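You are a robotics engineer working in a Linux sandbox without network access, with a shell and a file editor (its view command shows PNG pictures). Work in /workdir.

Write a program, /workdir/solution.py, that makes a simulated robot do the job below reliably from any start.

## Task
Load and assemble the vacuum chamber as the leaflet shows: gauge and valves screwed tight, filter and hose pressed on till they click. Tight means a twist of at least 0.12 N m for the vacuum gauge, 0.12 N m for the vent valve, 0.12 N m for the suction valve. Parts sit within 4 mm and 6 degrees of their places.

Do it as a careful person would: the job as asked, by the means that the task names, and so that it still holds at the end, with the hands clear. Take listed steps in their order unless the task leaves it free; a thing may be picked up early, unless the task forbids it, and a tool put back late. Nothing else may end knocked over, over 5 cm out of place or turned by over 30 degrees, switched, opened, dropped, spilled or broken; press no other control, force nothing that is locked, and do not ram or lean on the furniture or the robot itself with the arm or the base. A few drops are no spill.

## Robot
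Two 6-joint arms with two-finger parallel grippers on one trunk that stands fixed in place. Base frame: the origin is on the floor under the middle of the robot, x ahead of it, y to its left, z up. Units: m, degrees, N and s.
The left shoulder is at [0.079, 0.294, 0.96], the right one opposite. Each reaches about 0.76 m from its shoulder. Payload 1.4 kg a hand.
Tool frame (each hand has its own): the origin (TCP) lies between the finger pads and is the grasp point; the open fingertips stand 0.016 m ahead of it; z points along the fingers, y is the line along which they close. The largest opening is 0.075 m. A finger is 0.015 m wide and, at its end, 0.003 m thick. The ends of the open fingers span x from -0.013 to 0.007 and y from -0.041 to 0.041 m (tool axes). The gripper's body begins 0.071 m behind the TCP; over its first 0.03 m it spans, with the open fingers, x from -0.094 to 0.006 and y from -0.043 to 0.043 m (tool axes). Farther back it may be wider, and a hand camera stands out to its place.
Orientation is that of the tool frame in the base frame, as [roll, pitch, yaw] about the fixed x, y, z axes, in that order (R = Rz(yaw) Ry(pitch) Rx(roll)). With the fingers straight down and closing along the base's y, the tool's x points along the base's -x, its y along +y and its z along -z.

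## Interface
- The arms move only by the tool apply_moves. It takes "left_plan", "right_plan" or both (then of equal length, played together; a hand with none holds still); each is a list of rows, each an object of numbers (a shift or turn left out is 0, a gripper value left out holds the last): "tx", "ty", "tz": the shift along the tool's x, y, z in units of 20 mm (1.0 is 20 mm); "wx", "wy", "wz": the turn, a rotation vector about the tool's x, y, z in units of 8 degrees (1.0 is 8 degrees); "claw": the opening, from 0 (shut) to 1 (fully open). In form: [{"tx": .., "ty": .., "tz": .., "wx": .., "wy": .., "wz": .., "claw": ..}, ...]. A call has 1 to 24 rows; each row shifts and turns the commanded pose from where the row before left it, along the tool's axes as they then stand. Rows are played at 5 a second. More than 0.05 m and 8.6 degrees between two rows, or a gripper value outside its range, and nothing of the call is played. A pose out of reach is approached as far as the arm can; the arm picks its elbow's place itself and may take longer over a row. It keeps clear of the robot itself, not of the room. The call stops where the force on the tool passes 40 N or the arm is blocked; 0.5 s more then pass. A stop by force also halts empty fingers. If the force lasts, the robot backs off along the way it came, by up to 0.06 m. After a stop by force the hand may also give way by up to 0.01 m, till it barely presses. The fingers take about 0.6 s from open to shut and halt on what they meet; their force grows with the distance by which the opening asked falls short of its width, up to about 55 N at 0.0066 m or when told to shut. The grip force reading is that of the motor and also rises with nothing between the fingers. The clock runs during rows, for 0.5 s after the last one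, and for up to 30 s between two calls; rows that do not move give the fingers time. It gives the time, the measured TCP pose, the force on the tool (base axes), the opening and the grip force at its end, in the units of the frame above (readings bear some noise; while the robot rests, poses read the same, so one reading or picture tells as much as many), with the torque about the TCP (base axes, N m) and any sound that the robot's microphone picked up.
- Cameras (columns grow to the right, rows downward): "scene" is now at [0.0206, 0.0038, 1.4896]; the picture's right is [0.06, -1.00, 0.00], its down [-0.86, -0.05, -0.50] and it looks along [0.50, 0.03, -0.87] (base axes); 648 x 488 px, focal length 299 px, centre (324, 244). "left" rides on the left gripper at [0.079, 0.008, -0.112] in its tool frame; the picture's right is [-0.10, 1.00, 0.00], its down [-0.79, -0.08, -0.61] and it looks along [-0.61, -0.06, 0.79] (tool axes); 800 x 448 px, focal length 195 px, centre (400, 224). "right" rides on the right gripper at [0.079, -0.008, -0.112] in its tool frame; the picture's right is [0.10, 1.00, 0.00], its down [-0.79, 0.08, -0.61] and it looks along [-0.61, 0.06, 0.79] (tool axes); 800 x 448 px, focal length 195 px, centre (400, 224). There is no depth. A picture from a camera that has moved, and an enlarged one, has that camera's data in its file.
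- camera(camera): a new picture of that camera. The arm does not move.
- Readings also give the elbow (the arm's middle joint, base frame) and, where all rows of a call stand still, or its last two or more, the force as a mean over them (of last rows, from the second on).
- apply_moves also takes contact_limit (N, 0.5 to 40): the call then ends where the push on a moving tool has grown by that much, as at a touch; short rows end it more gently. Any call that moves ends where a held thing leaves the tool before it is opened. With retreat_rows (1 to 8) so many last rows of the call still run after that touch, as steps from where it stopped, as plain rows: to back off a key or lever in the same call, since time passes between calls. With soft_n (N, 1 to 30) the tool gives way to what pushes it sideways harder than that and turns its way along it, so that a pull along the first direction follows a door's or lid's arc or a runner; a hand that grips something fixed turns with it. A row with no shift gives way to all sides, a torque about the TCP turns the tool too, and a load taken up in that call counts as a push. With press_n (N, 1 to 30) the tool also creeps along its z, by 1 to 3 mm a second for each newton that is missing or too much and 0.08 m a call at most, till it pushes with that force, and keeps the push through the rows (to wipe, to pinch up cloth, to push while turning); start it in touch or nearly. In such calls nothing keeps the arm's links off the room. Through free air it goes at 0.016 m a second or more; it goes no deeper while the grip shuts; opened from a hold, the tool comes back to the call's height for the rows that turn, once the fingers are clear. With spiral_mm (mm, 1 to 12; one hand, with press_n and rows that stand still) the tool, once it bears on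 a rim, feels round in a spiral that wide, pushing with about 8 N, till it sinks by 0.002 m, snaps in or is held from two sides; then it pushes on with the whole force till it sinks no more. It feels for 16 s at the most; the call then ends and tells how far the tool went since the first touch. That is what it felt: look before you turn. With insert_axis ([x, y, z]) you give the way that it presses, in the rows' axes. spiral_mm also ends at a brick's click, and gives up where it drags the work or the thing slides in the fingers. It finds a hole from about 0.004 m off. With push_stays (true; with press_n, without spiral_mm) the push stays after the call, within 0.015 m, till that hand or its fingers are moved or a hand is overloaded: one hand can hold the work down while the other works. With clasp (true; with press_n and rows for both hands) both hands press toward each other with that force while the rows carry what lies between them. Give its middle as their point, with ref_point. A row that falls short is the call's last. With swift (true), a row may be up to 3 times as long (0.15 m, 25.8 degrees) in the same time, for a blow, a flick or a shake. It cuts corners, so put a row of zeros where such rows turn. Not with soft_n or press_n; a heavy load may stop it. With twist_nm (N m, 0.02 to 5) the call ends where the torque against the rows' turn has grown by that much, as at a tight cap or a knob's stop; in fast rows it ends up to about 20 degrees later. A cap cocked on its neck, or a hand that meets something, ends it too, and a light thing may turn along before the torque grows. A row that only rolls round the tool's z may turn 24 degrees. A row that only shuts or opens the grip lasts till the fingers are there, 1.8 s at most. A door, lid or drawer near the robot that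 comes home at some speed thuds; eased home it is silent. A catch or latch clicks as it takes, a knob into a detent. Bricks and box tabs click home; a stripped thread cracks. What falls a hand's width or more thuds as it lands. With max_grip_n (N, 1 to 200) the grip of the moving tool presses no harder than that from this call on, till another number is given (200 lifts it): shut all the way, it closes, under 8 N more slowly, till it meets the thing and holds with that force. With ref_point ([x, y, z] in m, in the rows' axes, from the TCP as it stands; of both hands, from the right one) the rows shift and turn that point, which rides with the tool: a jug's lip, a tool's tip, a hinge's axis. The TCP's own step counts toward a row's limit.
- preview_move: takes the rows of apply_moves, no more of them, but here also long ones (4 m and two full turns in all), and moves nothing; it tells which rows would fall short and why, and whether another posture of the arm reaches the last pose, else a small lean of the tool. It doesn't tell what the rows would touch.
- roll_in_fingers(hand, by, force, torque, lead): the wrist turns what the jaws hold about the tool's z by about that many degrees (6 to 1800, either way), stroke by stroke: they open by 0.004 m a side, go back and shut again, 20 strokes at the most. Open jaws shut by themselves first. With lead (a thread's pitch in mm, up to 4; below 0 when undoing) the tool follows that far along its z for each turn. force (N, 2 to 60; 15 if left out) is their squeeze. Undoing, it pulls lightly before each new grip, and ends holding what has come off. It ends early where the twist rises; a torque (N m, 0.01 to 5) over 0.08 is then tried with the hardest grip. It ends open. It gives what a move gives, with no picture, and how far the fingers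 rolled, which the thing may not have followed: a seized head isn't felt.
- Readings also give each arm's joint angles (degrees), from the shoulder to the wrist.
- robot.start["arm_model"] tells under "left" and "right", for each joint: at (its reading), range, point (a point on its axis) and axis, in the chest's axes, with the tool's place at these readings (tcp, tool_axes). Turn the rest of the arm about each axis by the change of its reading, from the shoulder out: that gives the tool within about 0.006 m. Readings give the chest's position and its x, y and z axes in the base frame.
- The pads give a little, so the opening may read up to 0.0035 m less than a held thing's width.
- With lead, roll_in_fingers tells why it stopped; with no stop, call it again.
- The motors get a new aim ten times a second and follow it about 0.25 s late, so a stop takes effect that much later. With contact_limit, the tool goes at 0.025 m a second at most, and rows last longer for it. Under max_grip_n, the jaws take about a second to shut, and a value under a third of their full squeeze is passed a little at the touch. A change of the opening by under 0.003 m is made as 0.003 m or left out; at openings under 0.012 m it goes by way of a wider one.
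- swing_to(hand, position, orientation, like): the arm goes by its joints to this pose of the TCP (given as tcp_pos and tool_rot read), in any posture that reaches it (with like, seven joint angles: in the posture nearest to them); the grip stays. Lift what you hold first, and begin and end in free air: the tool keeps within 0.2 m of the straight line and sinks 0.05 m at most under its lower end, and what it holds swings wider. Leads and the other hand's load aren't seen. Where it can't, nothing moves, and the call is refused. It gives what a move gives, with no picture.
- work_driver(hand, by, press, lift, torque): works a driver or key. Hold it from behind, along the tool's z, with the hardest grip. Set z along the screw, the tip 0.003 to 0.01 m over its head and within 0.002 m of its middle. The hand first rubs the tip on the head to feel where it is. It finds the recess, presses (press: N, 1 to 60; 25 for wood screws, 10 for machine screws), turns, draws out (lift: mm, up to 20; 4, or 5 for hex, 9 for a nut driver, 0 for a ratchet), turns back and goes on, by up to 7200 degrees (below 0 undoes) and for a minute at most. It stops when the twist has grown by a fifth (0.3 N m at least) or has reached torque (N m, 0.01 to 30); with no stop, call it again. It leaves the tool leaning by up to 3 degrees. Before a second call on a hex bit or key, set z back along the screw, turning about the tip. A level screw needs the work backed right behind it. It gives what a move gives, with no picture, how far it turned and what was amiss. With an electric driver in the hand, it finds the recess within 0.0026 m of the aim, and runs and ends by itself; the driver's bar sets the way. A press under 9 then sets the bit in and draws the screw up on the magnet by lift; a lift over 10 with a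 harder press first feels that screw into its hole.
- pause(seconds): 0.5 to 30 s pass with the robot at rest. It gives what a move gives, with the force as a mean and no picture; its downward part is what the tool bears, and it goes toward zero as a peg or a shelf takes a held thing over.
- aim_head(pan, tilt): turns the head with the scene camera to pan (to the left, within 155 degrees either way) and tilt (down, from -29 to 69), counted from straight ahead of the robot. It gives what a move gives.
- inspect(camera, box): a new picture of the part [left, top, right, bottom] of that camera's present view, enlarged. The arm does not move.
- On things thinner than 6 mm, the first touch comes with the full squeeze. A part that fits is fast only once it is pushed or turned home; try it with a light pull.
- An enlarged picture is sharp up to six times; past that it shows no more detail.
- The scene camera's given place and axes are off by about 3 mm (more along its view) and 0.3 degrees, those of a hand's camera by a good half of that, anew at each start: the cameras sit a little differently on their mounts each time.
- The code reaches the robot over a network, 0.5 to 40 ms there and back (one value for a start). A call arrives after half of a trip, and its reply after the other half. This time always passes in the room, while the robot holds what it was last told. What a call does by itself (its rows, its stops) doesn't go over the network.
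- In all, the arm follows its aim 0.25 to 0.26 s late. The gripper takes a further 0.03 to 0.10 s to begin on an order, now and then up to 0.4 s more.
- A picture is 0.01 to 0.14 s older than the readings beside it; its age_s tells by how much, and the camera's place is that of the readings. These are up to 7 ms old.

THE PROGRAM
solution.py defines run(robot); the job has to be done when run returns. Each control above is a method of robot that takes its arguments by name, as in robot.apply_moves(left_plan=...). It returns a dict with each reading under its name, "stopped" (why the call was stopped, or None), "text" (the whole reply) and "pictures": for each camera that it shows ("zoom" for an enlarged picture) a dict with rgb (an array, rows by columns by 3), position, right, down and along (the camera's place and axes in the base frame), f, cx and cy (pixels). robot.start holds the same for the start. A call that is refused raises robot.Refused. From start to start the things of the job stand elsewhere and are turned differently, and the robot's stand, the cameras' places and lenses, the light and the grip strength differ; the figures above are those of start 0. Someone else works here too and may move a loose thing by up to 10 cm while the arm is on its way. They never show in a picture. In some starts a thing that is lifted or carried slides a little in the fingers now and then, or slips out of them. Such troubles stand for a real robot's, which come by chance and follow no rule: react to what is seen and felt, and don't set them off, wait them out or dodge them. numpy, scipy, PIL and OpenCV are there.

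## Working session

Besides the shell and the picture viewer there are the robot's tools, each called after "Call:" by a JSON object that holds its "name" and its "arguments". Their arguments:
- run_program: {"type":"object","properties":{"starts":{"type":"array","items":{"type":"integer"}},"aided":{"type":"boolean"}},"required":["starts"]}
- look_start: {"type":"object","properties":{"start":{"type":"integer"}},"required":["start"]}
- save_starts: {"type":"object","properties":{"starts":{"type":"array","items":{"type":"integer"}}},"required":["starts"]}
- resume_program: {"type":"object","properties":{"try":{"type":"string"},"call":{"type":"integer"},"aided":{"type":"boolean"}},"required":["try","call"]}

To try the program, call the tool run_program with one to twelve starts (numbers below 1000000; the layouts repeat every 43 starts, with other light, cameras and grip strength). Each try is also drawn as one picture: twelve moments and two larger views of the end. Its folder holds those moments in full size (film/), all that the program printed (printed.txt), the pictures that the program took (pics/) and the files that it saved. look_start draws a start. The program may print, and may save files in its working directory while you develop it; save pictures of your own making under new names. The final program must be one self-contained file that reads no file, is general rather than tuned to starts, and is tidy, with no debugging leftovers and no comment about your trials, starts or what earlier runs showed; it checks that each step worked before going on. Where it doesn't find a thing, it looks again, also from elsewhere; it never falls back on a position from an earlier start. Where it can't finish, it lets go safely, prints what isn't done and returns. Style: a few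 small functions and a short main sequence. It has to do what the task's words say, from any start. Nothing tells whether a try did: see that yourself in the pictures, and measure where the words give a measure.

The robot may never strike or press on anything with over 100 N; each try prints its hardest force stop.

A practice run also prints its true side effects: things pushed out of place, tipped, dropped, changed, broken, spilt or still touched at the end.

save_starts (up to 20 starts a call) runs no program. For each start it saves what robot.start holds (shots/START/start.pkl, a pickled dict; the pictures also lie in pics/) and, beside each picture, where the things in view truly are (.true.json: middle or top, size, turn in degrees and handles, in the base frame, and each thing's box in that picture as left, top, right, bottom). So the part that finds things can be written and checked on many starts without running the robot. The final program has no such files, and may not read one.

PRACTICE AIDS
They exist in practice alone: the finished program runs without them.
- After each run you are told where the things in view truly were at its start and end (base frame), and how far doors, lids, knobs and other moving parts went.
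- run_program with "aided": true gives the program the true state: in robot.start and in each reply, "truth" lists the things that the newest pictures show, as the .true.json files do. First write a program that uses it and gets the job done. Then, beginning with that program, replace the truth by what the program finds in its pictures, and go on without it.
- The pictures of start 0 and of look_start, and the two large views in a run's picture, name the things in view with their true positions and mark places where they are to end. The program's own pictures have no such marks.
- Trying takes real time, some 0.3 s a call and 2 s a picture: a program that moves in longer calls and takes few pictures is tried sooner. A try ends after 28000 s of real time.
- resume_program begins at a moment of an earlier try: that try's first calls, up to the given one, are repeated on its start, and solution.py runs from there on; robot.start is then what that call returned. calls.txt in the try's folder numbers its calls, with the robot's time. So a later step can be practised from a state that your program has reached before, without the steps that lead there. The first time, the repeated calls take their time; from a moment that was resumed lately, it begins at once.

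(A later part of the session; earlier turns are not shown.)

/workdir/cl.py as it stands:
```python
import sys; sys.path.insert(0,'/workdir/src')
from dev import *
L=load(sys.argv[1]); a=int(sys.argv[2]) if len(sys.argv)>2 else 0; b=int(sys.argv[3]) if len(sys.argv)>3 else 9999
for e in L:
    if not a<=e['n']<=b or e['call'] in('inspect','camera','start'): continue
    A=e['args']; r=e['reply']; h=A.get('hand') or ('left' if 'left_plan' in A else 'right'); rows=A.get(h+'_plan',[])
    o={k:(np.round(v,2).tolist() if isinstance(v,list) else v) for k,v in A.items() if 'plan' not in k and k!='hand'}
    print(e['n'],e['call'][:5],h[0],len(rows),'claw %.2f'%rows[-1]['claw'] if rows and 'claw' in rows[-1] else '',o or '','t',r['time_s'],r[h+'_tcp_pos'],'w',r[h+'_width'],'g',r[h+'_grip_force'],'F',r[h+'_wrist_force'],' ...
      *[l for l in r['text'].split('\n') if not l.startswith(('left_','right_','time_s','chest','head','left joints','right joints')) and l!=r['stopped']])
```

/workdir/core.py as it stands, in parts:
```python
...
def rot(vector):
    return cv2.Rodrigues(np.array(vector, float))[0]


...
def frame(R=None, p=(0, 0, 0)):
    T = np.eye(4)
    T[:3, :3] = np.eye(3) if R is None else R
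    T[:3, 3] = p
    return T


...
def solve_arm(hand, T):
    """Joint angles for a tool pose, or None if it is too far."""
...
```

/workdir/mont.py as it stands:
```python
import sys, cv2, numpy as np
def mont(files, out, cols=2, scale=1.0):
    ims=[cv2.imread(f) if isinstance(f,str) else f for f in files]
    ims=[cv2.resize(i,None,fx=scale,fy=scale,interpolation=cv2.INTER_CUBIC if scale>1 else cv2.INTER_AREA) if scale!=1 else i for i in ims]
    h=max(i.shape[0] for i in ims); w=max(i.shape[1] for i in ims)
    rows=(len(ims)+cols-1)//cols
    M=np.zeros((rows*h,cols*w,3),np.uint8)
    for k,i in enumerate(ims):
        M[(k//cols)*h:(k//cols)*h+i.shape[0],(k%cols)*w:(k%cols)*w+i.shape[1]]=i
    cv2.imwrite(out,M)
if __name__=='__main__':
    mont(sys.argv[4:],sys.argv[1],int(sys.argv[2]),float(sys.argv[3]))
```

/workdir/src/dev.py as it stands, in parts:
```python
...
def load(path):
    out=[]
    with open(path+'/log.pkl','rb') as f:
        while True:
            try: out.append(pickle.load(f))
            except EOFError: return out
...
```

```bash
cd /workdir && grep -v '> \(grasps\|best_move\|travel\)' runs/012_start4/out.txt | sed -n '18,200p' | cut -c1-220
```

```text
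[18] TRUTH pot ([0.382, 0.069, 0.782], -90.0, 0) est [0.3791 0.0682 0.7841] -90 0
[18] TRUTH carrier ([0.328, 0.263, 0.774], -79.0, 0) est [0.3241 0.2626 0.7747] -79 0
[18] TRUTH first cup ([0.277, 0.427, 0.769], -133.0, 0) est [0.2721 0.426  0.7691] -133 0
[18] TRUTH second cup ([0.254, 0.037, 0.769], 107.0, 0) est [0.2524 0.0365 0.7691] 107 0
[18] TRUTH gasket ([0.524, 0.311, 0.747], -89.0, 0) est [0.5194 0.3113 0.7481] -89 0
[18] TRUTH lid ([0.362, -0.164, 0.76], -93.0, 0) est [ 0.3619 -0.1655  0.7642] -92 0
[18] TRUTH suction valve ([0.598, -0.14, 0.75], 50.0, 91) est [ 0.5994 -0.1404  0.7489] 54 92
[18] TRUTH vent valve ([0.586, -0.044, 0.75], -18.0, 91) est [ 0.5863 -0.0428  0.7495] -10 95
[18] TRUTH gauge ([0.56, -0.333, 0.764], 44.0, 0) est [ 0.5613 -0.3336  0.7675] 14 1
[18] TRUTH filter ([0.584, -0.205, 0.749], 95.0, 93) est [ 0.5852 -0.205   0.7493] 6 91
[18] TRUTH coupler ([0.405, 0.435, 0.763], -90.0, 0) est [0.4024 0.4346 0.7626] 0 1
[18] TRUTH holder ([0.507, -0.174, 0.752], -88.0, 0) est [ 0.5078 -0.1751  0.7479] -87 0
[20]    fit f020_018_pot.jpg [0.39, 0.77, 0.0, 0.72, 0.82, 0.65, 0.58] [([-7.2, 2.3, 3.4], 1.1)]
[22]    fit f022_019_pot.jpg [0.51, 0.73, 0.0, 0.62, 0.0, 0.67, 0.82] [([0.7, 3.1, 1.7], 0.8)]
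[24]    fit f024_020_pot.jpg [0.66, 0.0, 0.0, 0.0, 0.94, 0.61, 0.65] [([-1.7, -3.2, 1.9], 0.4)]
[26]    fit f026_021_pot.jpg [0.81, 0.75, 0.67, 0.0, 0.85, 0.0, 0.67] [([-2.1, 2.5, 2.1], 0.5)]
[27] left [-0.52  0.02 -0.05 -1.86 -2.5   2.24] [-0.4  0.9  5.8] [0.36 0.12 0.07] [ 0.4 -2.9 -2.7]
[29]    fit f029_022_pot.jpg [0.46, 0.7, 0.45, 0.54, 0.75, 0.74, 0.7] [([1.0, 0.6, 6.3], 1.4)]
[31]    fit f031_023_pot.jpg [0.4, 0.0, 0.0, 0.51, 0.85, 0.73, 0.74] [([0.4, -3.2, 0.3], 0.5)]
[33]    fit f033_024_pot.jpg [0.48, 0.72, 0.46, 0.75, 0.76, 0.0, 0.69] [([0.3, 1.5, -0.8], 0.5)]
[35]    fit f035_025_pot.jpg [0.34, 0.0, 0.0, 0.0, 0.0, 0.75, 0.51] [([-2.1, 0.4, 2.0], 0.6)]
[36] right [ 0.42  0.15  0.21  0.72 -0.08 -4.15] [ 4.3 -0.4  4.7] [0.17 0.22 0.13] [ 0.2 -0.7 -2.6]
[39]    fit f039_026_carrier.jpg [0.67] [([-0.0, -0.0, 0.2], 0.3)]
[41]    fit f041_027_carrier.jpg [0.68] [([0.0, -0.0, 0.1], 0.3)]
[43]    fit f043_028_carrier.jpg [0.72] [([0.0, -0.0, 0.0], 0.1)]
[49]    fit f049_029_carrier.jpg [0.68] [([0.1, 0.0, -0.3], 0.4)]
[50]    fit f050_030_pot.jpg [0.42] [([0.4, 1.0, -0.6], 0.1)]
[54]    fit f054_031_carrier.jpg [0.68] [([-0.0, -0.0, -0.0], 0.1)]
[55]    fit f055_032_pot.jpg [0.38] [([0.3, -0.1, -1.1], 0.1)]
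[59]    fit f059_033_carrier.jpg [0.68] [([0.0, 0.0, -0.0], 0.1)]
[60]    fit f060_034_pot.jpg [0.38] [([-0.5, 0.1, 0.1], 0.0)]
[65] TRUTH pot ([0.382, 0.069, 0.782], -90.0, 0) est [0.3795 0.0692 0.7824] -90 0
[65] TRUTH carrier ([0.384, 0.069, 0.78], -91.0, 0) est [0.3794 0.0692 0.7792] -90 0
[67]    fit f067_035_first_cup.jpg [0.68] [([-0.8, 0.4, 0.9], 0.3)]
[69]    fit f069_036_first_cup.jpg [0.73] [([-0.2, 0.3, 0.4], 0.2)]
[71]    fit f071_037_first_cup.jpg [0.73] [([-0.0, 0.2, 0.2], 0.1)]
[78]    fit f078_038_first_cup.jpg [0.52] [([0.1, 0.3, 0.5], 0.1)]
[79]    fit f079_039_carrier.jpg [0.56, 0.51] [([2.1, -0.3, 1.2], 0.2), ([0.9, 0.3, 1.0], 0.2)]
[83]    fit f083_040_first_cup.jpg [0.53] [([-0.0, 0.1, 0.2], 0.1)]
[84]    fit f084_041_carrier.jpg [0.6, 0.5] [([-0.0, -1.3, 1.9], 0.8), ([-0.6, -1.1, 1.1], 0.1)]
[88]    fit f088_042_first_cup.jpg [0.53] [([-0.0, 0.1, 0.2], 0.1)]
[89]    fit f089_043_carrier.jpg [0.59, 0.51] [([0.5, 0.5, 0.1], 0.1), ([0.6, 0.5, -0.2], 0.0)]
[94] TRUTH pot ([0.382, 0.069, 0.782], -90.0, 0) est [0.3802 0.0689 0.7844] -90 0
[94] TRUTH carrier ([0.384, 0.069, 0.78], -91.0, 0) est [0.382  0.0681 0.7824] -89 0
[94] TRUTH first cup ([0.383, 0.115, 0.786], -151.0, 22) est [0.3815 0.1102 0.7811] -150 0
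[97]    fit f097_044_second_cup.jpg [0.69] [([0.1, 0.3, -0.1], 0.2)]
[103]    fit f103_045_second_cup.jpg [0.57] [([0.2, -0.4, 0.9], 0.1)]
[104]    fit f104_046_carrier.jpg [0.6, 0.36] [([1.1, -1.2, 0.6], 0.2), ([1.4, -1.2, 0.1], 0.2)]
[107]    fit f107_047_second_cup.jpg [0.57] [([-0.0, 0.5, -1.4], 0.2)]
[108]    fit f108_048_carrier.jpg [0.59, 0.37] [([0.3, 1.1, 1.1], 0.1), ([0.3, 1.3, 1.0], 0.2)]
[113] TRUTH pot ([0.382, 0.069, 0.782], -90.0, 0) est [0.3821 0.069  0.7855] -90 0
[113] TRUTH carrier ([0.384, 0.069, 0.78], -91.0, 0) est [0.3833 0.0679 0.7841] -90 0
[113] TRUTH second cup ([0.384, 0.027, 0.779], 91.0, 0) est [0.3837 0.026  0.7826] 91 0
[115]    fit f115_049_gasket.jpg [0.75] [([0.0, 0.2, 0.2], 0.1)]
[117]    fit f117_050_gasket.jpg [0.73] [([-0.0, 0.0, 0.1], 0.1)]
[119]    fit f119_051_gasket.jpg [0.73] [([-0.0, 0.1, 0.1], 0.0)]
[125]    fit f125_052_gasket.jpg [0.68] [([-0.0, -0.1, 0.1], 0.1)]
[126]    fit f126_053_pot.jpg [0.55] [([-3.0, -0.8, -1.8], 0.2)]
[129]    fit f129_054_gasket.jpg [0.69] [([-0.0, -0.0, 0.1], 0.1)]
[130]    fit f130_055_pot.jpg [0.45] [([-0.7, -1.6, -0.1], 0.2)]
[134]    fit f134_056_gasket.jpg [0.7] [([-0.0, -0.0, 0.1], 0.1)]
[135]    fit f135_057_pot.jpg [0.53] [([0.9, 0.6, -0.1], 0.1)]
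[140] TRUTH pot ([0.382, 0.069, 0.782], -90.0, 0) est [0.3794 0.0675 0.7835] -90 0
[140] TRUTH gasket ([0.387, 0.064, 0.828], -133.0, 8) est [0.3795 0.0676 0.822 ] -135 0
[142]    fit f142_058_lid.jpg [0.64] [([-0.1, -0.0, -0.0], 0.2)]
[149]    fit f149_059_lid.jpg [0.57] [([-0.1, -0.0, 0.3], 0.3)]
[150]    fit f150_060_gasket.jpg [0.07, 0.04] [([1.4, -0.1, 0.1], 0.1), ([-1.0, 0.9, -0.0], 0.0)]
[154]    fit f154_061_lid.jpg [0.58] [([0.0, -0.0, -0.1], 0.1)]
[155]    fit f155_062_gasket.jpg [0.05, 0.04] [([0.1, -0.2, 0.0], 0.0), ([-0.5, 1.4, -0.0], 0.0)]
[157]    fit f157_063_lid.jpg [0.56] [([0.0, 0.0, -0.1], 0.1)]
[158]    fit f158_064_gasket.jpg [0.05, 0.09] [([0.6, -0.6, 0.1], 0.0), ([1.4, 2.5, 0.2], 0.1)]
[162]    fit f162_065_lid.jpg [0.54] [([-0.1, -0.0, 0.0], 0.1)]
[163]    fit f163_066_gasket.jpg [0.29, 0.19] [([1.7, -0.1, 0.3], 0.1), ([2.1, 0.7, 0.3], 0.0)]
[167]    fit f167_067_lid.jpg [0.52] [([-0.1, 0.0, 0.2], 0.3)]
[168]    fit f168_068_gasket.jpg [0.44, 0.2] [([-0.2, 0.0, -0.8], 0.3), ([1.0, -0.2, 0.2], 0.1)]
[174] TRUTH pot ([0.382, 0.069, 0.782], -90.0, 0) est [0.3824 0.0726 0.7841] -90 0
[174] TRUTH gasket ([0.385, 0.065, 0.829], -134.0, 5) est [0.3831 0.0666 0.8218] -135 0
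[174] TRUTH lid ([0.385, 0.064, 0.85], -91.0, 5) est [0.3831 0.0666 0.8466] -90 0
```

View /workdir/runs/012_start4/film.png

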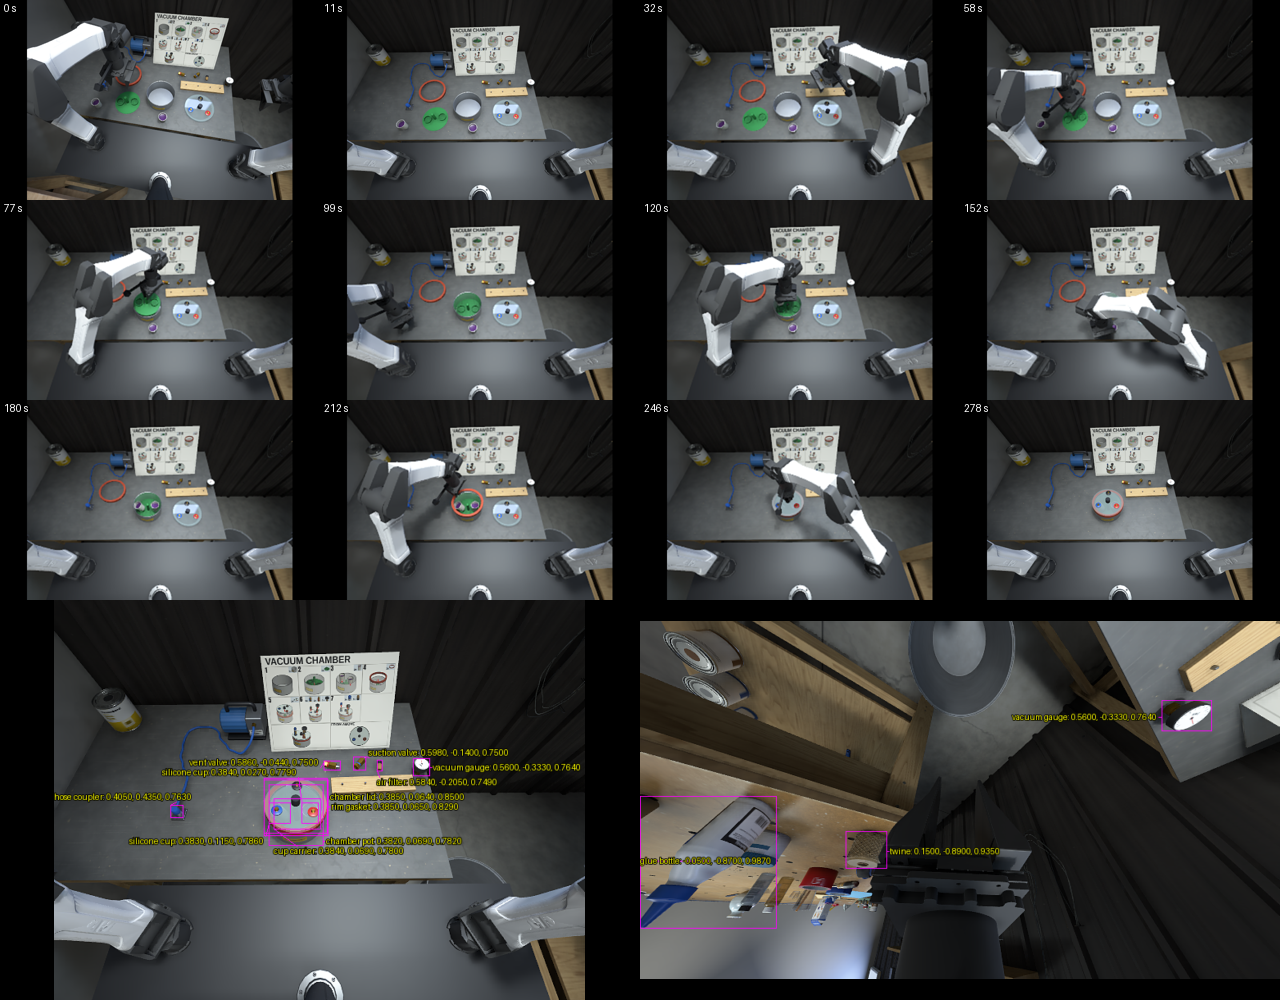

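```bash
cd /workdir && python cl.py runs/012_start4 48 140 | cut -c1-200; R=runs/012_start4; python mont.py v/a.jpg 2 1 $R/f088*.jpg $R/f089*.jpg $R/f134*.jpg $R/f135*.jpg $R/f060*.jpg $R/f168*.jpg
```

```text
48 apply l 10   t 64.6 [0.3808, 0.0706, 0.916] w 0.0144 g 55.2 F [-2.0, 1.4, -1.9] Mz 0.01 
51 apply l 12   t 67.8 [0.3813, 0.0716, 0.8943] w 0.0144 g 54.7 F [-0.7, 0.5, -1.0] Mz 0.03 
52 apply l 12   t 70.7 [0.381, 0.0717, 0.895] w 0.0144 g 55.0 F [-0.6, 0.7, -1.5] Mz 0.03 
53 apply l 12   t 73.6 [0.3831, 0.071, 0.8984] w 0.0144 g 54.9 F [1.7, -1.4, -1.5] Mz -0.01 
56 apply l 12   t 76.7 [0.3819, 0.0728, 0.8937] w 0.0144 g 55.3 F [0.0, 0.8, -1.2] Mz 0.0 
57 apply l 12   t 79.7 [0.3824, 0.071, 0.8965] w 0.0144 g 55.2 F [-1.3, 1.7, -0.7] Mz 0.0 
58 apply l 12   t 82.6 [0.3824, 0.0719, 0.8927] w 0.0144 g 54.8 F [3.2, -2.8, -1.5] Mz 0.0 
61 apply l 12   t 85.8 [0.3824, 0.0695, 0.8095] w 0.0144 g 55.0 F [2.2, -1.0, 1.7] Mz 0.01 
62 apply l 2 claw 0.34 {'max_grip_n': 200} t 86.9 [0.3831, 0.0702, 0.8085] w 0.0255 g 0.1 F [-0.5, -0.5, 0.9] Mz 0.03 
63 apply l 8   t 89.0 [0.383, 0.0699, 0.9066] w 0.0255 g 0.1 F [2.7, -0.7, -0.7] Mz -0.02 
64 apply l 16   t 92.8 [0.184, 0.5656, 1.0011] w 0.0255 g 0.1 F [1.4, 2.2, 1.4] Mz 0.0 
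66 apply l 13 claw 0.89  t 96.3 [0.2792, 0.4228, 0.8244] w 0.067 g 0.0 F [1.3, -0.8, 1.5] Mz 0.04 
68 apply l 3 claw 0.89  t 97.6 [0.2765, 0.4252, 0.8242] w 0.067 g 0.0 F [0.7, 0.4, -0.8] Mz 0.01 
70 apply l 3 claw 0.89  t 98.9 [0.2747, 0.4246, 0.8236] w 0.067 g 0.0 F [2.2, 1.5, 0.2] Mz 0.04 
72 apply l 13   t 102.2 [0.2743, 0.4252, 0.8239] w 0.067 g 0.0 F [-0.2, -0.4, -0.6] Mz 0.0 
73 apply l 12   t 105.1 [0.274, 0.4269, 0.8215] w 0.067 g 0.0 F [-0.6, 0.0, -0.4] Mz 0.02 
74 apply l 4 claw 0.89  t 106.4 [0.2786, 0.429, 0.788] w 0.067 g 0.0 F [0.3, 0.1, 0.3] Mz -0.04 
75 apply l 2 claw 0.00 {'max_grip_n': 10} t 109.1 [0.2763, 0.428, 0.7856] w 0.0418 g 9.3 F [-0.8, -0.2, 0.5] Mz 0.01 
76 apply l 4   t 110.5 [0.2739, 0.4266, 0.8235] w 0.0418 g 9.4 F [0.0, 0.1, -2.8] Mz -0.02 
77 apply l 14   t 113.8 [0.383, 0.1192, 0.9033] w 0.0418 g 10.6 F [-1.8, 1.5, -1.0] Mz -0.04 
80 apply l 12   t 117.1 [0.3816, 0.1161, 0.8751] w 0.0418 g 10.0 F [-0.8, 0.3, 0.3] Mz 0.02 
81 apply l 12   t 120.0 [0.383, 0.1138, 0.8778] w 0.0418 g 10.0 F [0.4, -0.5, 0.4] Mz -0.01 
82 apply l 12   t 122.9 [0.3797, 0.1149, 0.8751] w 0.0418 g 10.0 F [1.4, 0.1, -0.3] Mz 0.0 
85 apply l 12   t 126.2 [0.3828, 0.1127, 0.8791] w 0.0418 g 9.6 F [-0.9, 0.5, -1.1] Mz -0.02 
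86 apply l 12   t 129.1 [0.3791, 0.1144, 0.8781] w 0.0418 g 9.7 F [0.4, -0.8, 0.1] Mz 0.03 
87 apply l 12   t 132.0 [0.3807, 0.1128, 0.8783] w 0.0418 g 9.6 F [-1.1, -0.1, -1.6] Mz 0.01 
90 apply l 12   t 135.3 [0.3844, 0.1119, 0.8074] w 0.0418 g 9.6 F [-0.6, -0.6, 8.5] Mz 0.01 
91 apply l 2 claw 0.70 {'max_grip_n': 200} t 136.4 [0.3856, 0.1114, 0.7964] w 0.0529 g 0.1 F [0.1, -0.5, 0.7] Mz 0.03 
92 apply l 8   t 138.5 [0.3854, 0.1141, 0.8873] w 0.0529 g 0.0 F [-1.0, 0.1, -1.3] Mz 0.01 
93 apply l 21   t 143.4 [0.1838, 0.566, 0.9951] w 0.0529 g 0.0 F [1.3, 1.9, 0.9] Mz -0.02 
95 apply r 24 claw 0.73  t 150.5 [0.2454, 0.0353, 0.9997] w 0.0551 g 0.1 F [-1.5, -2.2, -1.7] Mz -0.01 
96 apply r 5 claw 0.73  t 152.0 [0.2468, 0.0435, 0.827] w 0.0551 g 0.1 F [0.2, -0.1, 1.4] Mz -0.02 
98 apply r 12   t 155.1 [0.2479, 0.039, 0.8273] w 0.0551 g 0.1 F [-1.1, 0.4, -0.3] Mz 0.0 
99 apply r 4 claw 0.73  t 156.4 [0.2498, 0.0443, 0.7977] w 0.0551 g 0.1 F [-0.5, 0.2, 0.5] Mz -0.01 
100 apply r 2 claw 0.00 {'max_grip_n': 10} t 158.8 [0.2496, 0.0429, 0.7955] w 0.0422 g 11.0 F [-0.7, -0.4, 0.4] Mz 0.01 
101 apply r 4   t 160.1 [0.2477, 0.0401, 0.8282] w 0.0422 g 11.4 F [0.8, 2.3, -0.8] Mz -0.03 
102 apply r 11   t 163.0 [0.3767, 0.0297, 0.9148] w 0.0422 g 11.8 F [-5.3, -6.2, -2.8] Mz -0.03 
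105 apply r 12   t 166.2 [0.3766, 0.0303, 0.8818] w 0.0422 g 11.4 F [-0.9, -0.4, -1.8] Mz 0.02 
106 apply r 12   t 169.2 [0.3782, 0.0315, 0.8851] w 0.0422 g 11.7 F [0.0, -0.4, -0.7] Mz 0.01 
109 apply r 11   t 172.2 [0.3792, 0.0314, 0.8049] w 0.0422 g 11.6 F [-1.2, -1.6, 1.2] Mz -0.02 
110 apply r 2 claw 0.71 {'max_grip_n': 200} t 173.3 [0.3808, 0.0326, 0.8034] w 0.0529 g 0.0 F [0.9, 0.5, 0.1] Mz 0.04 
111 apply r 7   t 175.3 [0.3804, 0.0317, 0.8964] w 0.0529 g 0.1 F [-0.4, -1.1, -1.1] Mz 0.01 
112 apply r 21   t 180.0 [0.1849, -0.5641, 0.999] w 0.0529 g 0.0 F [1.1, -2.7, 0.8] Mz 0.04 
114 apply l 14 claw 0.49  t 183.8 [0.5605, 0.3844, 0.7869] w 0.0366 g 0.0 F [1.0, 0.5, 0.5] Mz 0.03 
116 apply l 2 claw 0.49  t 184.9 [0.543, 0.3896, 0.7769] w 0.0366 g 0.0 F [4.3, 1.3, -1.5] Mz -0.05 
118 apply l 3 claw 0.49  t 186.3 [0.5225, 0.3922, 0.7756] w 0.0366 g 0.1 F [4.3, 0.8, -0.7] Mz -0.04 
120 apply l 13   t 189.6 [0.5011, 0.3887, 0.7791] w 0.0366 g 0.1 F [0.8, 0.2, 0.1] Mz 0.0 
121 apply l 3 claw 0.49  t 190.7 [0.5061, 0.3909, 0.76] w 0.0366 g 0.0 F [-0.1, -0.2, 1.1] Mz 0.01 
122 apply l 2 claw 0.00 {'max_grip_n': 25} t 192.8 [0.5045, 0.3908, 0.757] w 0.0126 g 19.8 F [-4.6, -0.1, 1.1] Mz -0.02 
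123 apply l 4   t 194.2 [0.5028, 0.3902, 0.7912] w 0.0122 g 25.9 F [0.2, -0.1, -2.1] Mz 0.05 
124 apply l 12   t 197.1 [0.4262, 0.143, 0.8758] w 0.0122 g 25.9 F [2.1, -0.1, -1.1] Mz 0.01 
127 apply l 12   t 200.4 [0.421, 0.1427, 0.8515] w 0.0122 g 26.1 F [1.2, -0.4, -0.1] Mz -0.06 
128 apply l 12   t 203.3 [0.4204, 0.14, 0.8518] w 0.0122 g 25.5 F [1.6, 0.6, -0.7] Mz -0.04 
131 apply l 12   t 206.6 [0.4195, 0.1399, 0.8508] w 0.0122 g 26.0 F [0.7, -0.2, -1.8] Mz -0.02 
132 apply l 12   t 209.5 [0.4204, 0.1387, 0.8532] w 0.0122 g 25.4 F [0.6, 0.2, 0.2] Mz 0.0 
133 apply l 12   t 212.5 [0.4205, 0.1384, 0.8515] w 0.0122 g 26.1 F [-1.9, 0.0, -1.8] Mz 0.01 
136 apply l 4   t 214.1 [0.4245, 0.1366, 0.8414] w 0.0122 g 26.7 F [0.0, 0.1, 4.2] Mz 0.03 
137 apply l 2 claw 0.31 {'max_grip_n': 200} t 215.2 [0.4254, 0.1362, 0.8343] w 0.0229 g 0.0 F [1.2, -0.9, 1.8] Mz -0.02 
138 apply l 3   t 216.4 [0.4248, 0.1355, 0.8619] w 0.0229 g 0.0 F [-0.6, -0.9, -2.5] Mz 0.03 
139 apply l 15   t 219.9 [0.1851, 0.5656, 0.9931] w 0.0229 g 0.0 F [2.2, 3.1, 1.2] Mz -0.03 
```

View /workdir/v/a.jpg

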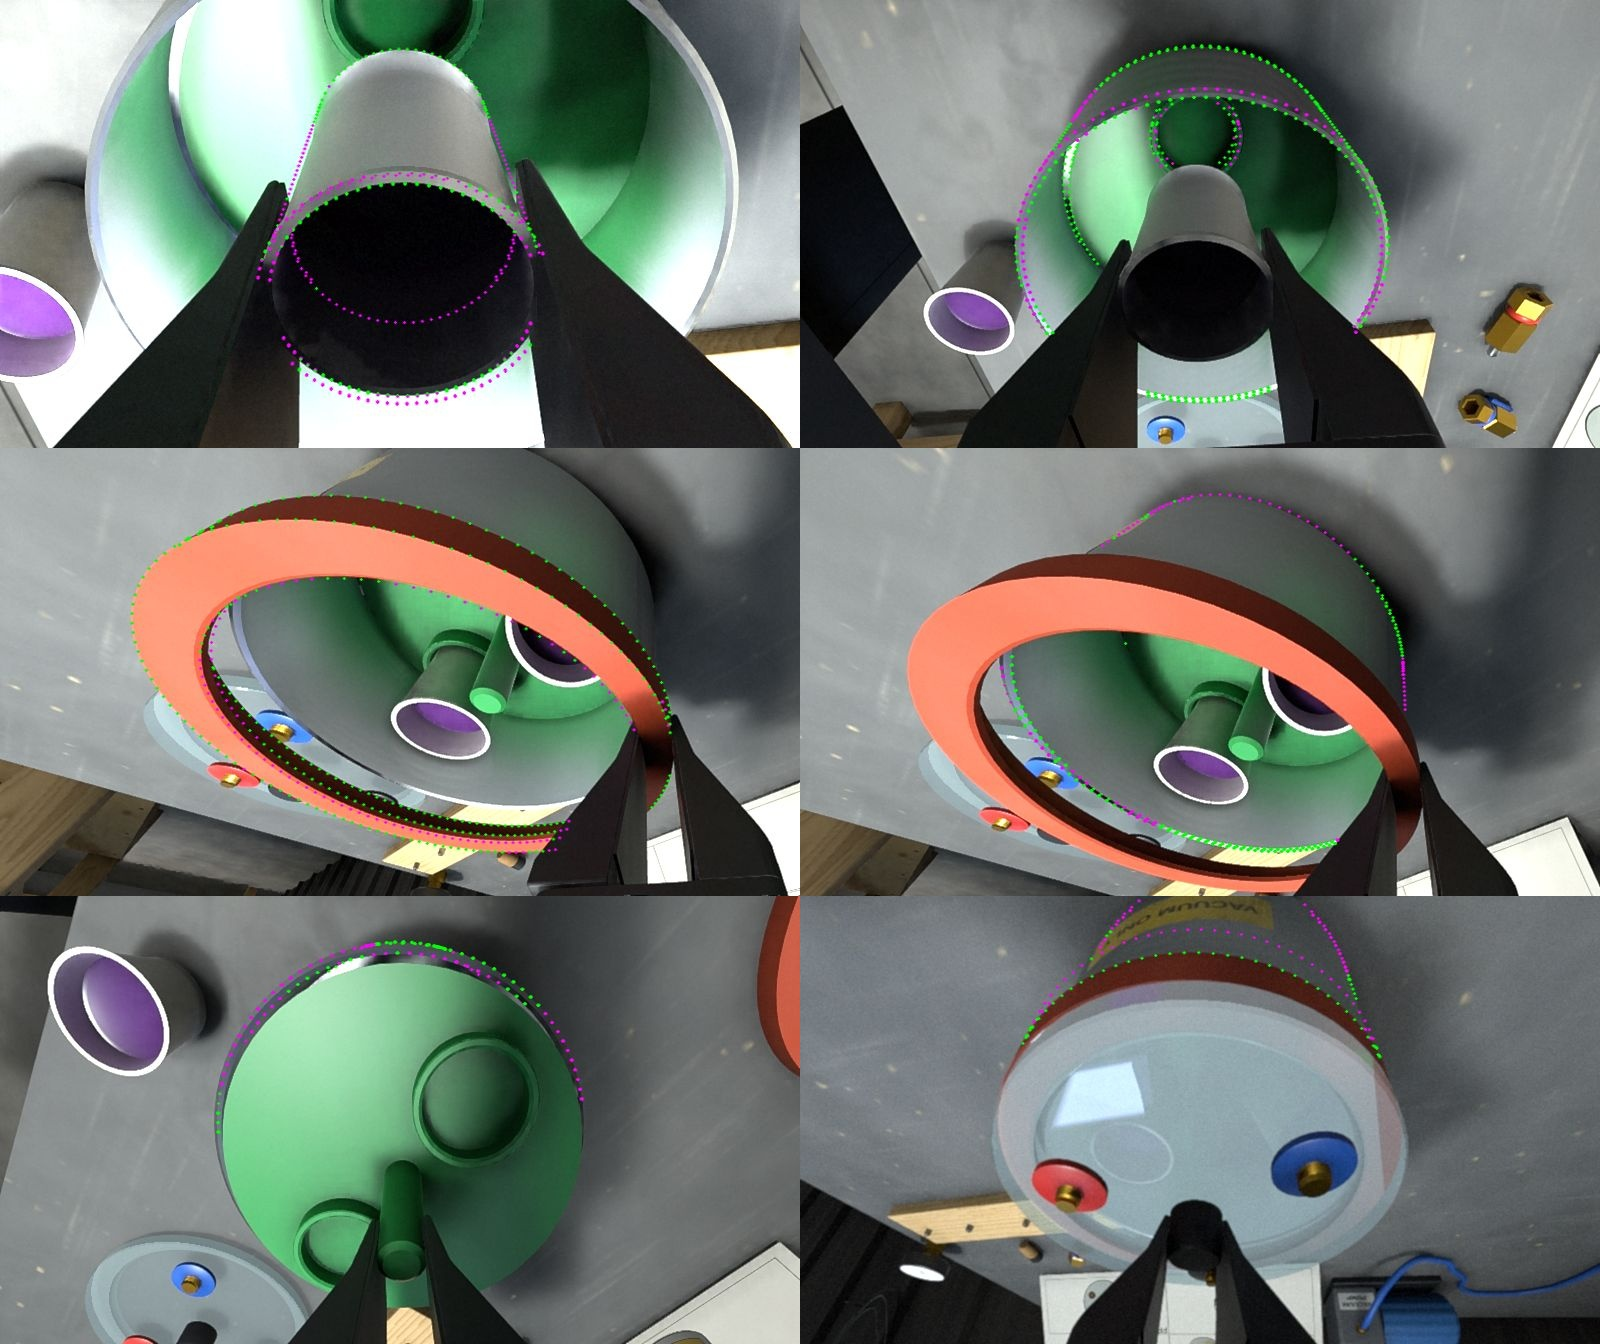

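```bash
cd /workdir && cat > lag.py <<'EOF'
import sys; sys.path.insert(0,'/workdir/src')
from core import *; import dev
np.set_printoptions(precision=2,suppress=True,linewidth=200,floatmode='fixed',sign=' ')
def rd(r,h): return frame(Rotation.from_euler('xyz', r[h+'_tool_rot'], degrees=True).as_matrix(), r[h+'_tcp_pos'])
def series(path,h):
    L=dev.load(path); aim=rd(L[0]['reply'],h); prev=solve_arm(h,aim)
    for e in L:
        rows=e['args'].get(h+'_plan')
        if not rows: continue
        Q=[solve_arm(h,aim)]
        for w in rows:
            aim=aim@frame(rot(np.radians(8*np.array([w.get(k,0) for k in('wx','wy','wz')]))),0.02*np.array([w.get(k,0) for k in('tx','ty','tz')]))
            Q.append(solve_arm(h,aim))
        read=rd(e['reply'],h); q=solve_arm(h,read)
        yield e,np.array([x for x in Q if x is not None]),prev,q,aim,read
        prev=q
        if e['reply']['stopped']: aim=read
if __name__=='__main__':
    for e,Q,prev,q,aim,read in series(sys.argv[1],sys.argv[2]):
        if int(sys.argv[3])<=e['n']<=int(sys.argv[4]): print('%3d %2d'%(e['n'],len(Q)-1),'lag',Q[-1]-q,'last',np.clip(Q[-1]-Q[max(0,len(Q)-3)],-9,9),'mm',(aim-read)[:3,3]*1000)
EOF
python lag.py runs/012_start4 left 0 140
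```

```text
  1 11 lag [ 0.15 -0.37 -0.44 -0.19  0.51  0.44] last [ 9.00 -0.99 -0.06 -1.72  0.01  1.89] mm [ 1.33  1.95  3.83]
 19 14 lag [-0.12  0.51 -0.94  0.29 -0.21 -0.02] last [-9.00  3.30 -1.69 -1.84  0.11  0.21] mm [ 2.69 -1.44  0.98]
 21 10 lag [-0.11  0.69 -0.70  0.43  0.50  0.48] last [-1.47  2.70 -3.93  4.13  1.27  9.00] mm [-0.10 -2.40 -1.91]
 23 10 lag [ 0.20 -0.86  0.47 -0.21  0.08 -0.29] last [ 0.85 -3.85  7.14 -9.00  0.27 -9.00] mm [-0.38  1.44  3.97]
 25 13 lag [ 0.12  0.48 -0.49  0.31 -0.34 -0.47] last [ 1.74  1.89 -3.85  7.76 -1.45 -9.00] mm [ 1.46  1.33 -1.20]
 27 14 lag [ 0.19 -0.42  0.07  0.23  0.36  0.28] last [ 9.00 -4.17  2.68 -0.55  0.22  9.00] mm [-0.76 -1.32  1.58]
 37 24 lag [ 0.08  0.44  0.27 -0.06  0.25  0.41] last [-0.00  3.48  9.00 -9.00  0.00 -0.00] mm [-1.70  0.23 -3.14]
 38  2 lag [ 0.10  0.56  0.08  0.05  0.25  0.33] last [-0.00  3.48  9.00 -9.00  0.00 -0.00] mm [-1.80  0.30 -2.75]
 40  2 lag [ 0.41  0.51 -0.64  0.22  0.22 -0.06] last [ 1.34  1.65 -2.43  0.89 -0.04 -9.00] mm [ 2.24  0.70 -0.19]
 42  3 lag [ 0.25  0.39 -0.55  0.31  0.21 -0.33] last [ 1.51  1.32 -1.82  0.61  0.18 -9.00] mm [ 1.32  0.06  0.10]
 44 13 lag [-0.10  0.03 -0.10 -0.07 -0.11  0.07] last [-0.16 -0.56  0.39 -0.27 -0.27 -0.22] mm [ 0.91 -0.23  0.13]
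 45  4 lag [-0.19  0.22  0.53 -0.36 -0.25  0.15] last [-0.04  2.89  1.36 -4.31 -0.05  0.04] mm [-2.80  0.41 -2.51]
 46  2 lag [-0.11  0.22  0.50 -0.39 -0.12  0.12] last [ 0.00  0.00  0.00  0.00  0.00  0.00] mm [-2.50  0.31 -2.51]
 47  4 lag [-0.17 -0.93 -0.56  0.42 -0.12  0.10] last [ 0.01 -2.66 -2.19  4.57 -0.00 -0.03] mm [ 3.97 -1.05  6.01]
 48 10 lag [ 0.01  0.82 -1.23  0.70 -0.44 -0.06] last [-4.28  5.00 -7.33  2.34 -0.02 -2.35] mm [ 2.14  0.05 -0.41]
 51 12 lag [-0.07 -0.14 -0.37  0.22 -0.07  0.24] last [-0.16 -0.56  0.39 -0.27 -0.27 -0.22] mm [ 0.76 -0.62  2.41]
 52 12 lag [-0.03 -0.23 -0.65  0.34 -0.17  0.02] last [-0.16 -0.56  0.39 -0.28 -0.27 -0.22] mm [ 1.65 -0.84  4.10]
 53 12 lag [-0.02 -0.19 -0.27  0.21 -0.04 -0.02] last [-0.16 -0.56  0.39 -0.28 -0.27 -0.22] mm [ 0.45 -0.36  2.39]
 56 12 lag [-0.11 -0.19 -0.69  0.41  0.03 -0.02] last [-0.16 -0.56  0.39 -0.27 -0.27 -0.22] mm [ 0.86 -1.68  4.02]
 57 12 lag [-0.08 -0.15 -0.48  0.26  0.06  0.22] last [-0.16 -0.56  0.39 -0.27 -0.27 -0.22] mm [ 0.75 -1.18  2.87]
 58 12 lag [-0.14 -0.21 -0.98  0.79  0.01  0.06] last [-0.15 -0.56  0.39 -0.28 -0.27 -0.22] mm [ 0.67 -1.59  5.51]
 61 12 lag [ 0.01  0.51  0.03 -0.57 -0.11 -0.04] last [-0.02  1.37  1.29 -2.65 -0.01 -0.04] mm [ 0.90 -0.22 -3.90]
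 62  2 lag [-0.14  0.48 -0.15 -0.27 -0.13 -0.08] last [ 0.00  0.00  0.00  0.00  0.00  0.00] mm [ 0.20 -0.92 -2.90]
 63  8 lag [-0.07 -0.71 -0.69  0.64  0.03  0.02] last [ 0.00 -0.70 -5.04  5.61  0.03  0.03] mm [ 0.43 -0.99  7.68]
 64 16 lag [-0.20 -0.55  0.96 -0.65  0.11 -0.31] last [ 9.00 -5.08  4.34 -1.19 -0.34 -0.96] mm [ 0.89 -1.91 -1.71]
 66 13 lag [-0.29  0.65  0.06 -0.07  0.15  0.30] last [-6.42  1.99  4.59 -4.11  0.32  7.45] mm [-0.63 -1.96 -2.89]
 68  3 lag [-0.55 -0.51  0.42 -0.10 -0.17  0.12] last [-0.66 -0.88  1.73 -0.16 -0.39  9.00] mm [-0.08 -2.00  0.80]
 70  3 lag [-0.36 -0.05 -0.21  0.20 -0.35  0.22] last [-0.69 -1.46  2.38 -0.94 -0.57  9.00] mm [ 1.17 -0.04  1.12]
 72 13 lag [-0.13  0.09 -0.34  0.02  0.04  0.26] last [-0.15 -0.56  0.39 -0.27 -0.27 -0.22] mm [ 2.39  0.21  0.73]
 73 12 lag [-0.15  0.16 -0.35 -0.15  0.06 -0.07] last [-0.15 -0.56  0.39 -0.28 -0.27 -0.22] mm [ 2.83  0.25  0.46]
 74  4 lag [-0.25  0.54  0.26 -0.39  0.05 -0.26] last [-0.01  3.49  1.40 -4.92  0.01 -0.17] mm [-1.37 -1.86 -2.97]
 75  2 lag [-0.16  0.34 -0.31  0.19  0.15 -0.07] last [ 0.00  0.00  0.00  0.00  0.00  0.00] mm [ 0.93 -0.86 -0.57]
 76  4 lag [-0.10 -0.18 -0.66 -0.19 -0.03 -0.05] last [ 0.01 -3.43 -2.02  5.13 -0.05  0.00] mm [ 5.56  1.82  2.99]
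 77 14 lag [-0.40  0.69 -1.16  0.76 -0.38 -0.53] last [-5.59  3.25 -4.09  0.89 -0.05 -3.90] mm [ 0.53 -2.39  0.77]
 80 12 lag [-0.10 -0.05 -0.45  0.12 -0.15  0.27] last [-0.16 -0.56  0.40 -0.28 -0.27 -0.22] mm [ 1.76 -1.34  2.11]
 81 12 lag [-0.07 -0.20  0.10 -0.08 -0.02  0.20] last [-0.15 -0.56  0.40 -0.28 -0.27 -0.22] mm [ 0.01 -0.41  0.80]
 82 12 lag [ 0.01 -0.05 -0.47  0.22 -0.13 -0.03] last [-0.16 -0.56  0.39 -0.27 -0.27 -0.22] mm [ 1.59 -0.59  2.18]
 85 12 lag [-0.03 -0.39  0.26 -0.04  0.08  0.24] last [-0.16 -0.56  0.39 -0.27 -0.27 -0.22] mm [-0.58  0.06  1.38]
 86 12 lag [-0.05 -0.25 -0.04 -0.17 -0.02  0.10] last [-0.15 -0.56  0.39 -0.27 -0.27 -0.22] mm [ 0.96 -0.98  1.57]
 87 12 lag [ 0.00 -0.18 -0.13  0.01 -0.03  0.15] last [-0.16 -0.56  0.39 -0.28 -0.27 -0.22] mm [ 0.90 -0.44  1.58]
 90 12 lag [ 0.15  2.31  0.91 -2.39  0.43  0.42] last [ 0.03  1.74  0.95 -2.65  0.00  0.03] mm [ -1.86   1.17 -18.72]
 91  2 lag [ 0.03  0.81  0.69 -0.76  0.23  0.29] last [ 0.00  0.00  0.00  0.00  0.00  0.00] mm [-3.06  1.67 -7.72]
 92  8 lag [-0.30 -0.80 -0.53  0.31 -0.03 -0.06] last [-0.01 -1.52 -3.85  5.09 -0.07 -0.04] mm [ 0.98 -3.02  7.16]
 93 21 lag [-0.17 -0.17 -0.17  0.34  0.04 -0.58] last [ 9.00 -2.99  1.46  0.06 -0.14 -5.03] mm [ 0.92 -1.42  1.47]
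114 14 lag [-0.32  0.64  0.08 -0.63  0.29  0.04] last [-7.82  8.75 -6.36 -1.77  1.63  5.01] mm [ 0.95 -3.56 -5.63]
116  2 lag [ 0.10 -0.78  0.31 -0.03 -0.29 -0.18] last [ 1.49 -5.12  9.00 -6.33 -3.25 -9.00] mm [ 0.47  1.74  5.06]
118  3 lag [ 0.05 -0.68  0.14 -0.02 -0.10 -0.05] last [ 0.57 -3.98  7.36 -4.42 -2.78 -9.00] mm [ 1.22  0.92  4.74]
120 13 lag [-0.01  0.12 -0.49  0.15  0.18  0.23] last [-0.15 -0.56  0.39 -0.28 -0.27 -0.22] mm [ 2.10  0.05  1.14]
121  3 lag [-0.08  1.00 -0.10  0.01  0.05  0.36] last [ 0.06  2.17  0.65 -2.81 -0.02  0.15] mm [-2.77 -1.10 -7.17]
122  2 lag [-0.05  0.62 -0.12 -0.02  0.14  0.11] last [ 0.00  0.00  0.00  0.00  0.00  0.00] mm [-1.17 -1.00 -4.17]
123  4 lag [-0.03 -0.46 -0.91  0.71  0.02  0.22] last [ 0.02 -2.29 -1.51  3.42  0.01  0.06] mm [ 3.77  0.69  7.18]
124 12 lag [-0.15 -0.63  0.30 -0.50  0.70 -0.00] last [-4.38 -1.47  2.35 -0.83  0.35  1.32] mm [ 0.05 -3.34  3.02]
127 12 lag [-0.09 -0.00 -0.37  0.19  0.41  0.20] last [-0.15 -0.56  0.39 -0.28 -0.27 -0.22] mm [ 0.63 -2.01  1.62]
128 12 lag [-0.02 -0.07 -0.32  0.03  0.38  0.07] last [-0.15 -0.56  0.39 -0.28 -0.27 -0.22] mm [ 1.24 -1.84  1.87]
131 12 lag [-0.05 -0.24 -0.31 -0.16  0.51 -0.13] last [-0.15 -0.56  0.39 -0.28 -0.27 -0.22] mm [ 1.98 -2.92  3.06]
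132 12 lag [-0.03  0.02 -0.43 -0.07  0.53 -0.18] last [-0.15 -0.56  0.39 -0.28 -0.27 -0.22] mm [ 1.81 -2.78  1.86]
133 12 lag [ 0.03 -0.06 -0.43  0.06  0.59 -0.10] last [-0.15 -0.56  0.39 -0.28 -0.27 -0.22] mm [ 1.56 -2.37  2.33]
136  4 lag [ 0.20  1.59  0.82 -1.55  0.70  0.11] last [ 0.07  1.26  1.25 -2.48  0.04  0.08] mm [ -1.98   0.21 -13.37]
137  2 lag [ 0.21  0.57  0.65 -0.57  0.71  0.11] last [ 0.00  0.00  0.00  0.00  0.00  0.00] mm [-2.88  0.61 -6.27]
138  3 lag [ 0.11 -0.49 -0.63  0.43  0.38 -0.14] last [-0.10 -2.07 -3.24  4.57 -0.09 -0.13] mm [ 2.17 -1.43  5.97]
139 15 lag [-0.19 -0.38  0.30  0.14 -0.36 -0.38] last [ 9.00 -3.74  0.65  3.16 -0.69 -0.58] mm [-0.65 -1.94  0.36]
```

```bash
cd /workdir && python - <<'EOF'
import sys; sys.path.insert(0,'src')
import dev
L=dev.load('runs/012_start4')
for t in L[0]['reply']['truth']: print({k:v for k,v in t.items() if k not in('box','boxes')})
for e in L:
    if e['n'] in (59,60,88,89,90,107,108,134,135,167,168,173,174) and e['reply'].get('truth'):
        print(e['n'],[(t['name'][-7:],t['centre'],t['tilt']) for t in e['reply']['truth'] if t['name'] in('chamber pot','cup carrier','silicone cup','rim gasket','chamber lid')])
EOF
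```

```text
{'name': 'chamber pot', 'centre': [0.382, 0.069, 0.782], 'size': [0.16, 0.16, 0.085], 'yaw': -90.0, 'tilt': 0, 'foot_top_z': [0.74, 0.825]}
{'name': 'cup carrier', 'centre': [0.328, 0.263, 0.774], 'size': [0.15, 0.15, 0.068], 'yaw': -79.0, 'tilt': 0, 'foot_top_z': [0.74, 0.808]}
{'name': 'silicone cup', 'centre': [0.277, 0.427, 0.769], 'size': [0.043, 0.043, 0.058], 'yaw': -133.0, 'tilt': 0, 'foot_top_z': [0.74, 0.798]}
{'name': 'silicone cup', 'centre': [0.254, 0.037, 0.769], 'size': [0.043, 0.043, 0.058], 'yaw': 107.0, 'tilt': 0, 'foot_top_z': [0.74, 0.798]}
{'name': 'rim gasket', 'centre': [0.524, 0.311, 0.747], 'size': [0.173, 0.173, 0.015], 'yaw': -89.0, 'tilt': 0, 'foot_top_z': [0.74, 0.755]}
{'name': 'chamber lid', 'centre': [0.362, -0.164, 0.76], 'size': [0.172, 0.172, 0.041], 'yaw': -93.0, 'tilt': 0, 'foot_top_z': [0.74, 0.781]}
{'name': 'vacuum gauge', 'centre': [0.56, -0.333, 0.764], 'size': [0.048, 0.048, 0.048], 'yaw': 44.0, 'tilt': 0, 'foot_top_z': [0.74, 0.788]}
{'name': 'vent valve', 'centre': [0.586, -0.044, 0.75], 'size': [0.024, 0.026, 0.054], 'yaw': -18.0, 'tilt': 91, 'foot_top_z': [0.733, 0.767]}
{'name': 'suction valve', 'centre': [0.598, -0.14, 0.75], 'size': [0.024, 0.026, 0.054], 'yaw': 50.0, 'tilt': 91, 'foot_top_z': [0.733, 0.767]}
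{'name': 'air filter', 'centre': [0.584, -0.205, 0.749], 'size': [0.018, 0.018, 0.034], 'yaw': 95.0, 'tilt': 93, 'foot_top_z': [0.737, 0.761]}
{'name': 'hose coupler', 'centre': [0.405, 0.435, 0.763], 'size': [0.022, 0.022, 0.033], 'yaw': -90.0, 'tilt': 0, 'foot_top_z': [0.746, 0.779]}
{'name': 'fittings holder', 'centre': [0.507, -0.174, 0.752], 'size': [0.27, 0.06, 0.024], 'yaw': -88.0, 'tilt': 0, 'foot_top_z': [0.74, 0.764]}
{'name': 'vacuum hose', 'centre': [0.649, 0.395, 0.754], 'corners': [[0.776, 0.451, 0.744], [0.64, 0.489, 0.744], [0.42, 0.435, 0.768], [0.703, 0.224, 0.815]], 'top_z': 0.815}
59 [('ber pot', [0.382, 0.069, 0.782], 0), ('carrier', [0.383, 0.07, 0.863], 0), ('one cup', [0.277, 0.427, 0.769], 0), ('one cup', [0.254, 0.037, 0.769], 0), (' gasket', [0.524, 0.311, 0.747], 0), ('ber lid', [0.362, -0.164, 0.76], 0)]
60 [('ber pot', [0.382, 0.069, 0.782], 0), ('carrier', [0.383, 0.07, 0.863], 0), ('one cup', [0.277, 0.427, 0.769], 0), ('one cup', [0.254, 0.037, 0.769], 0), (' gasket', [0.524, 0.311, 0.747], 0), ('ber lid', [0.362, -0.164, 0.76], 0)]
88 [('ber pot', [0.382, 0.069, 0.782], 0), ('carrier', [0.384, 0.069, 0.78], 0), ('one cup', [0.383, 0.106, 0.86], 1), ('one cup', [0.254, 0.037, 0.769], 0), (' gasket', [0.524, 0.311, 0.747], 0), ('ber lid', [0.362, -0.164, 0.76], 0)]
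89 [('ber pot', [0.382, 0.069, 0.782], 0), ('carrier', [0.384, 0.069, 0.78], 0), ('one cup', [0.383, 0.106, 0.86], 1), ('one cup', [0.254, 0.037, 0.769], 0), (' gasket', [0.524, 0.311, 0.747], 0), ('ber lid', [0.362, -0.164, 0.76], 0)]
90 [('ber pot', [0.382, 0.069, 0.782], 0), ('carrier', [0.384, 0.069, 0.78], 0), ('one cup', [0.386, 0.104, 0.791], 1), ('one cup', [0.254, 0.037, 0.769], 0), (' gasket', [0.524, 0.311, 0.747], 0), ('ber lid', [0.362, -0.164, 0.76], 0)]
107 [('ber pot', [0.382, 0.069, 0.782], 0), ('carrier', [0.384, 0.069, 0.78], 0), ('one cup', [0.383, 0.115, 0.786], 22), ('one cup', [0.382, 0.028, 0.859], 0), (' gasket', [0.524, 0.311, 0.747], 0), ('ber lid', [0.362, -0.164, 0.76], 0)]
108 [('ber pot', [0.382, 0.069, 0.782], 0), ('carrier', [0.384, 0.069, 0.78], 0), ('one cup', [0.383, 0.115, 0.786], 22), ('one cup', [0.382, 0.028, 0.859], 0), (' gasket', [0.524, 0.311, 0.747], 0), ('ber lid', [0.362, -0.164, 0.76], 0)]
134 [('ber pot', [0.382, 0.069, 0.782], 0), ('carrier', [0.384, 0.069, 0.78], 0), ('one cup', [0.383, 0.115, 0.786], 22), ('one cup', [0.384, 0.027, 0.779], 0), (' gasket', [0.382, 0.067, 0.841], 0), ('ber lid', [0.362, -0.164, 0.76], 0)]
135 [('ber pot', [0.382, 0.069, 0.782], 0), ('carrier', [0.384, 0.069, 0.78], 0), ('one cup', [0.383, 0.115, 0.786], 22), ('one cup', [0.384, 0.027, 0.779], 0), (' gasket', [0.382, 0.067, 0.841], 0), ('ber lid', [0.362, -0.164, 0.76], 0)]
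167 [('ber pot', [0.382, 0.069, 0.782], 0), ('carrier', [0.384, 0.069, 0.78], 0), ('one cup', [0.383, 0.115, 0.786], 22), ('one cup', [0.384, 0.027, 0.779], 0), (' gasket', [0.385, 0.065, 0.832], 0), ('ber lid', [0.384, 0.066, 0.855], 1)]
168 [('ber pot', [0.382, 0.069, 0.782], 0), ('carrier', [0.384, 0.069, 0.78], 0), ('one cup', [0.383, 0.115, 0.786], 22), ('one cup', [0.384, 0.027, 0.779], 0), (' gasket', [0.385, 0.065, 0.832], 0), ('ber lid', [0.384, 0.066, 0.855], 1)]
173 [('ber pot', [0.382, 0.069, 0.782], 0), ('carrier', [0.384, 0.069, 0.78], 0), ('one cup', [0.383, 0.115, 0.786], 22), ('one cup', [0.384, 0.027, 0.779], 0), (' gasket', [0.385, 0.065, 0.829], 5), ('ber lid', [0.385, 0.064, 0.85], 5)]
174 [('ber pot', [0.382, 0.069, 0.782], 0), ('carrier', [0.384, 0.069, 0.78], 0), ('one cup', [0.383, 0.115, 0.786], 22), ('one cup', [0.384, 0.027, 0.779], 0), (' gasket', [0.385, 0.065, 0.829], 5), ('ber lid', [0.385, 0.064, 0.85], 5)]
```

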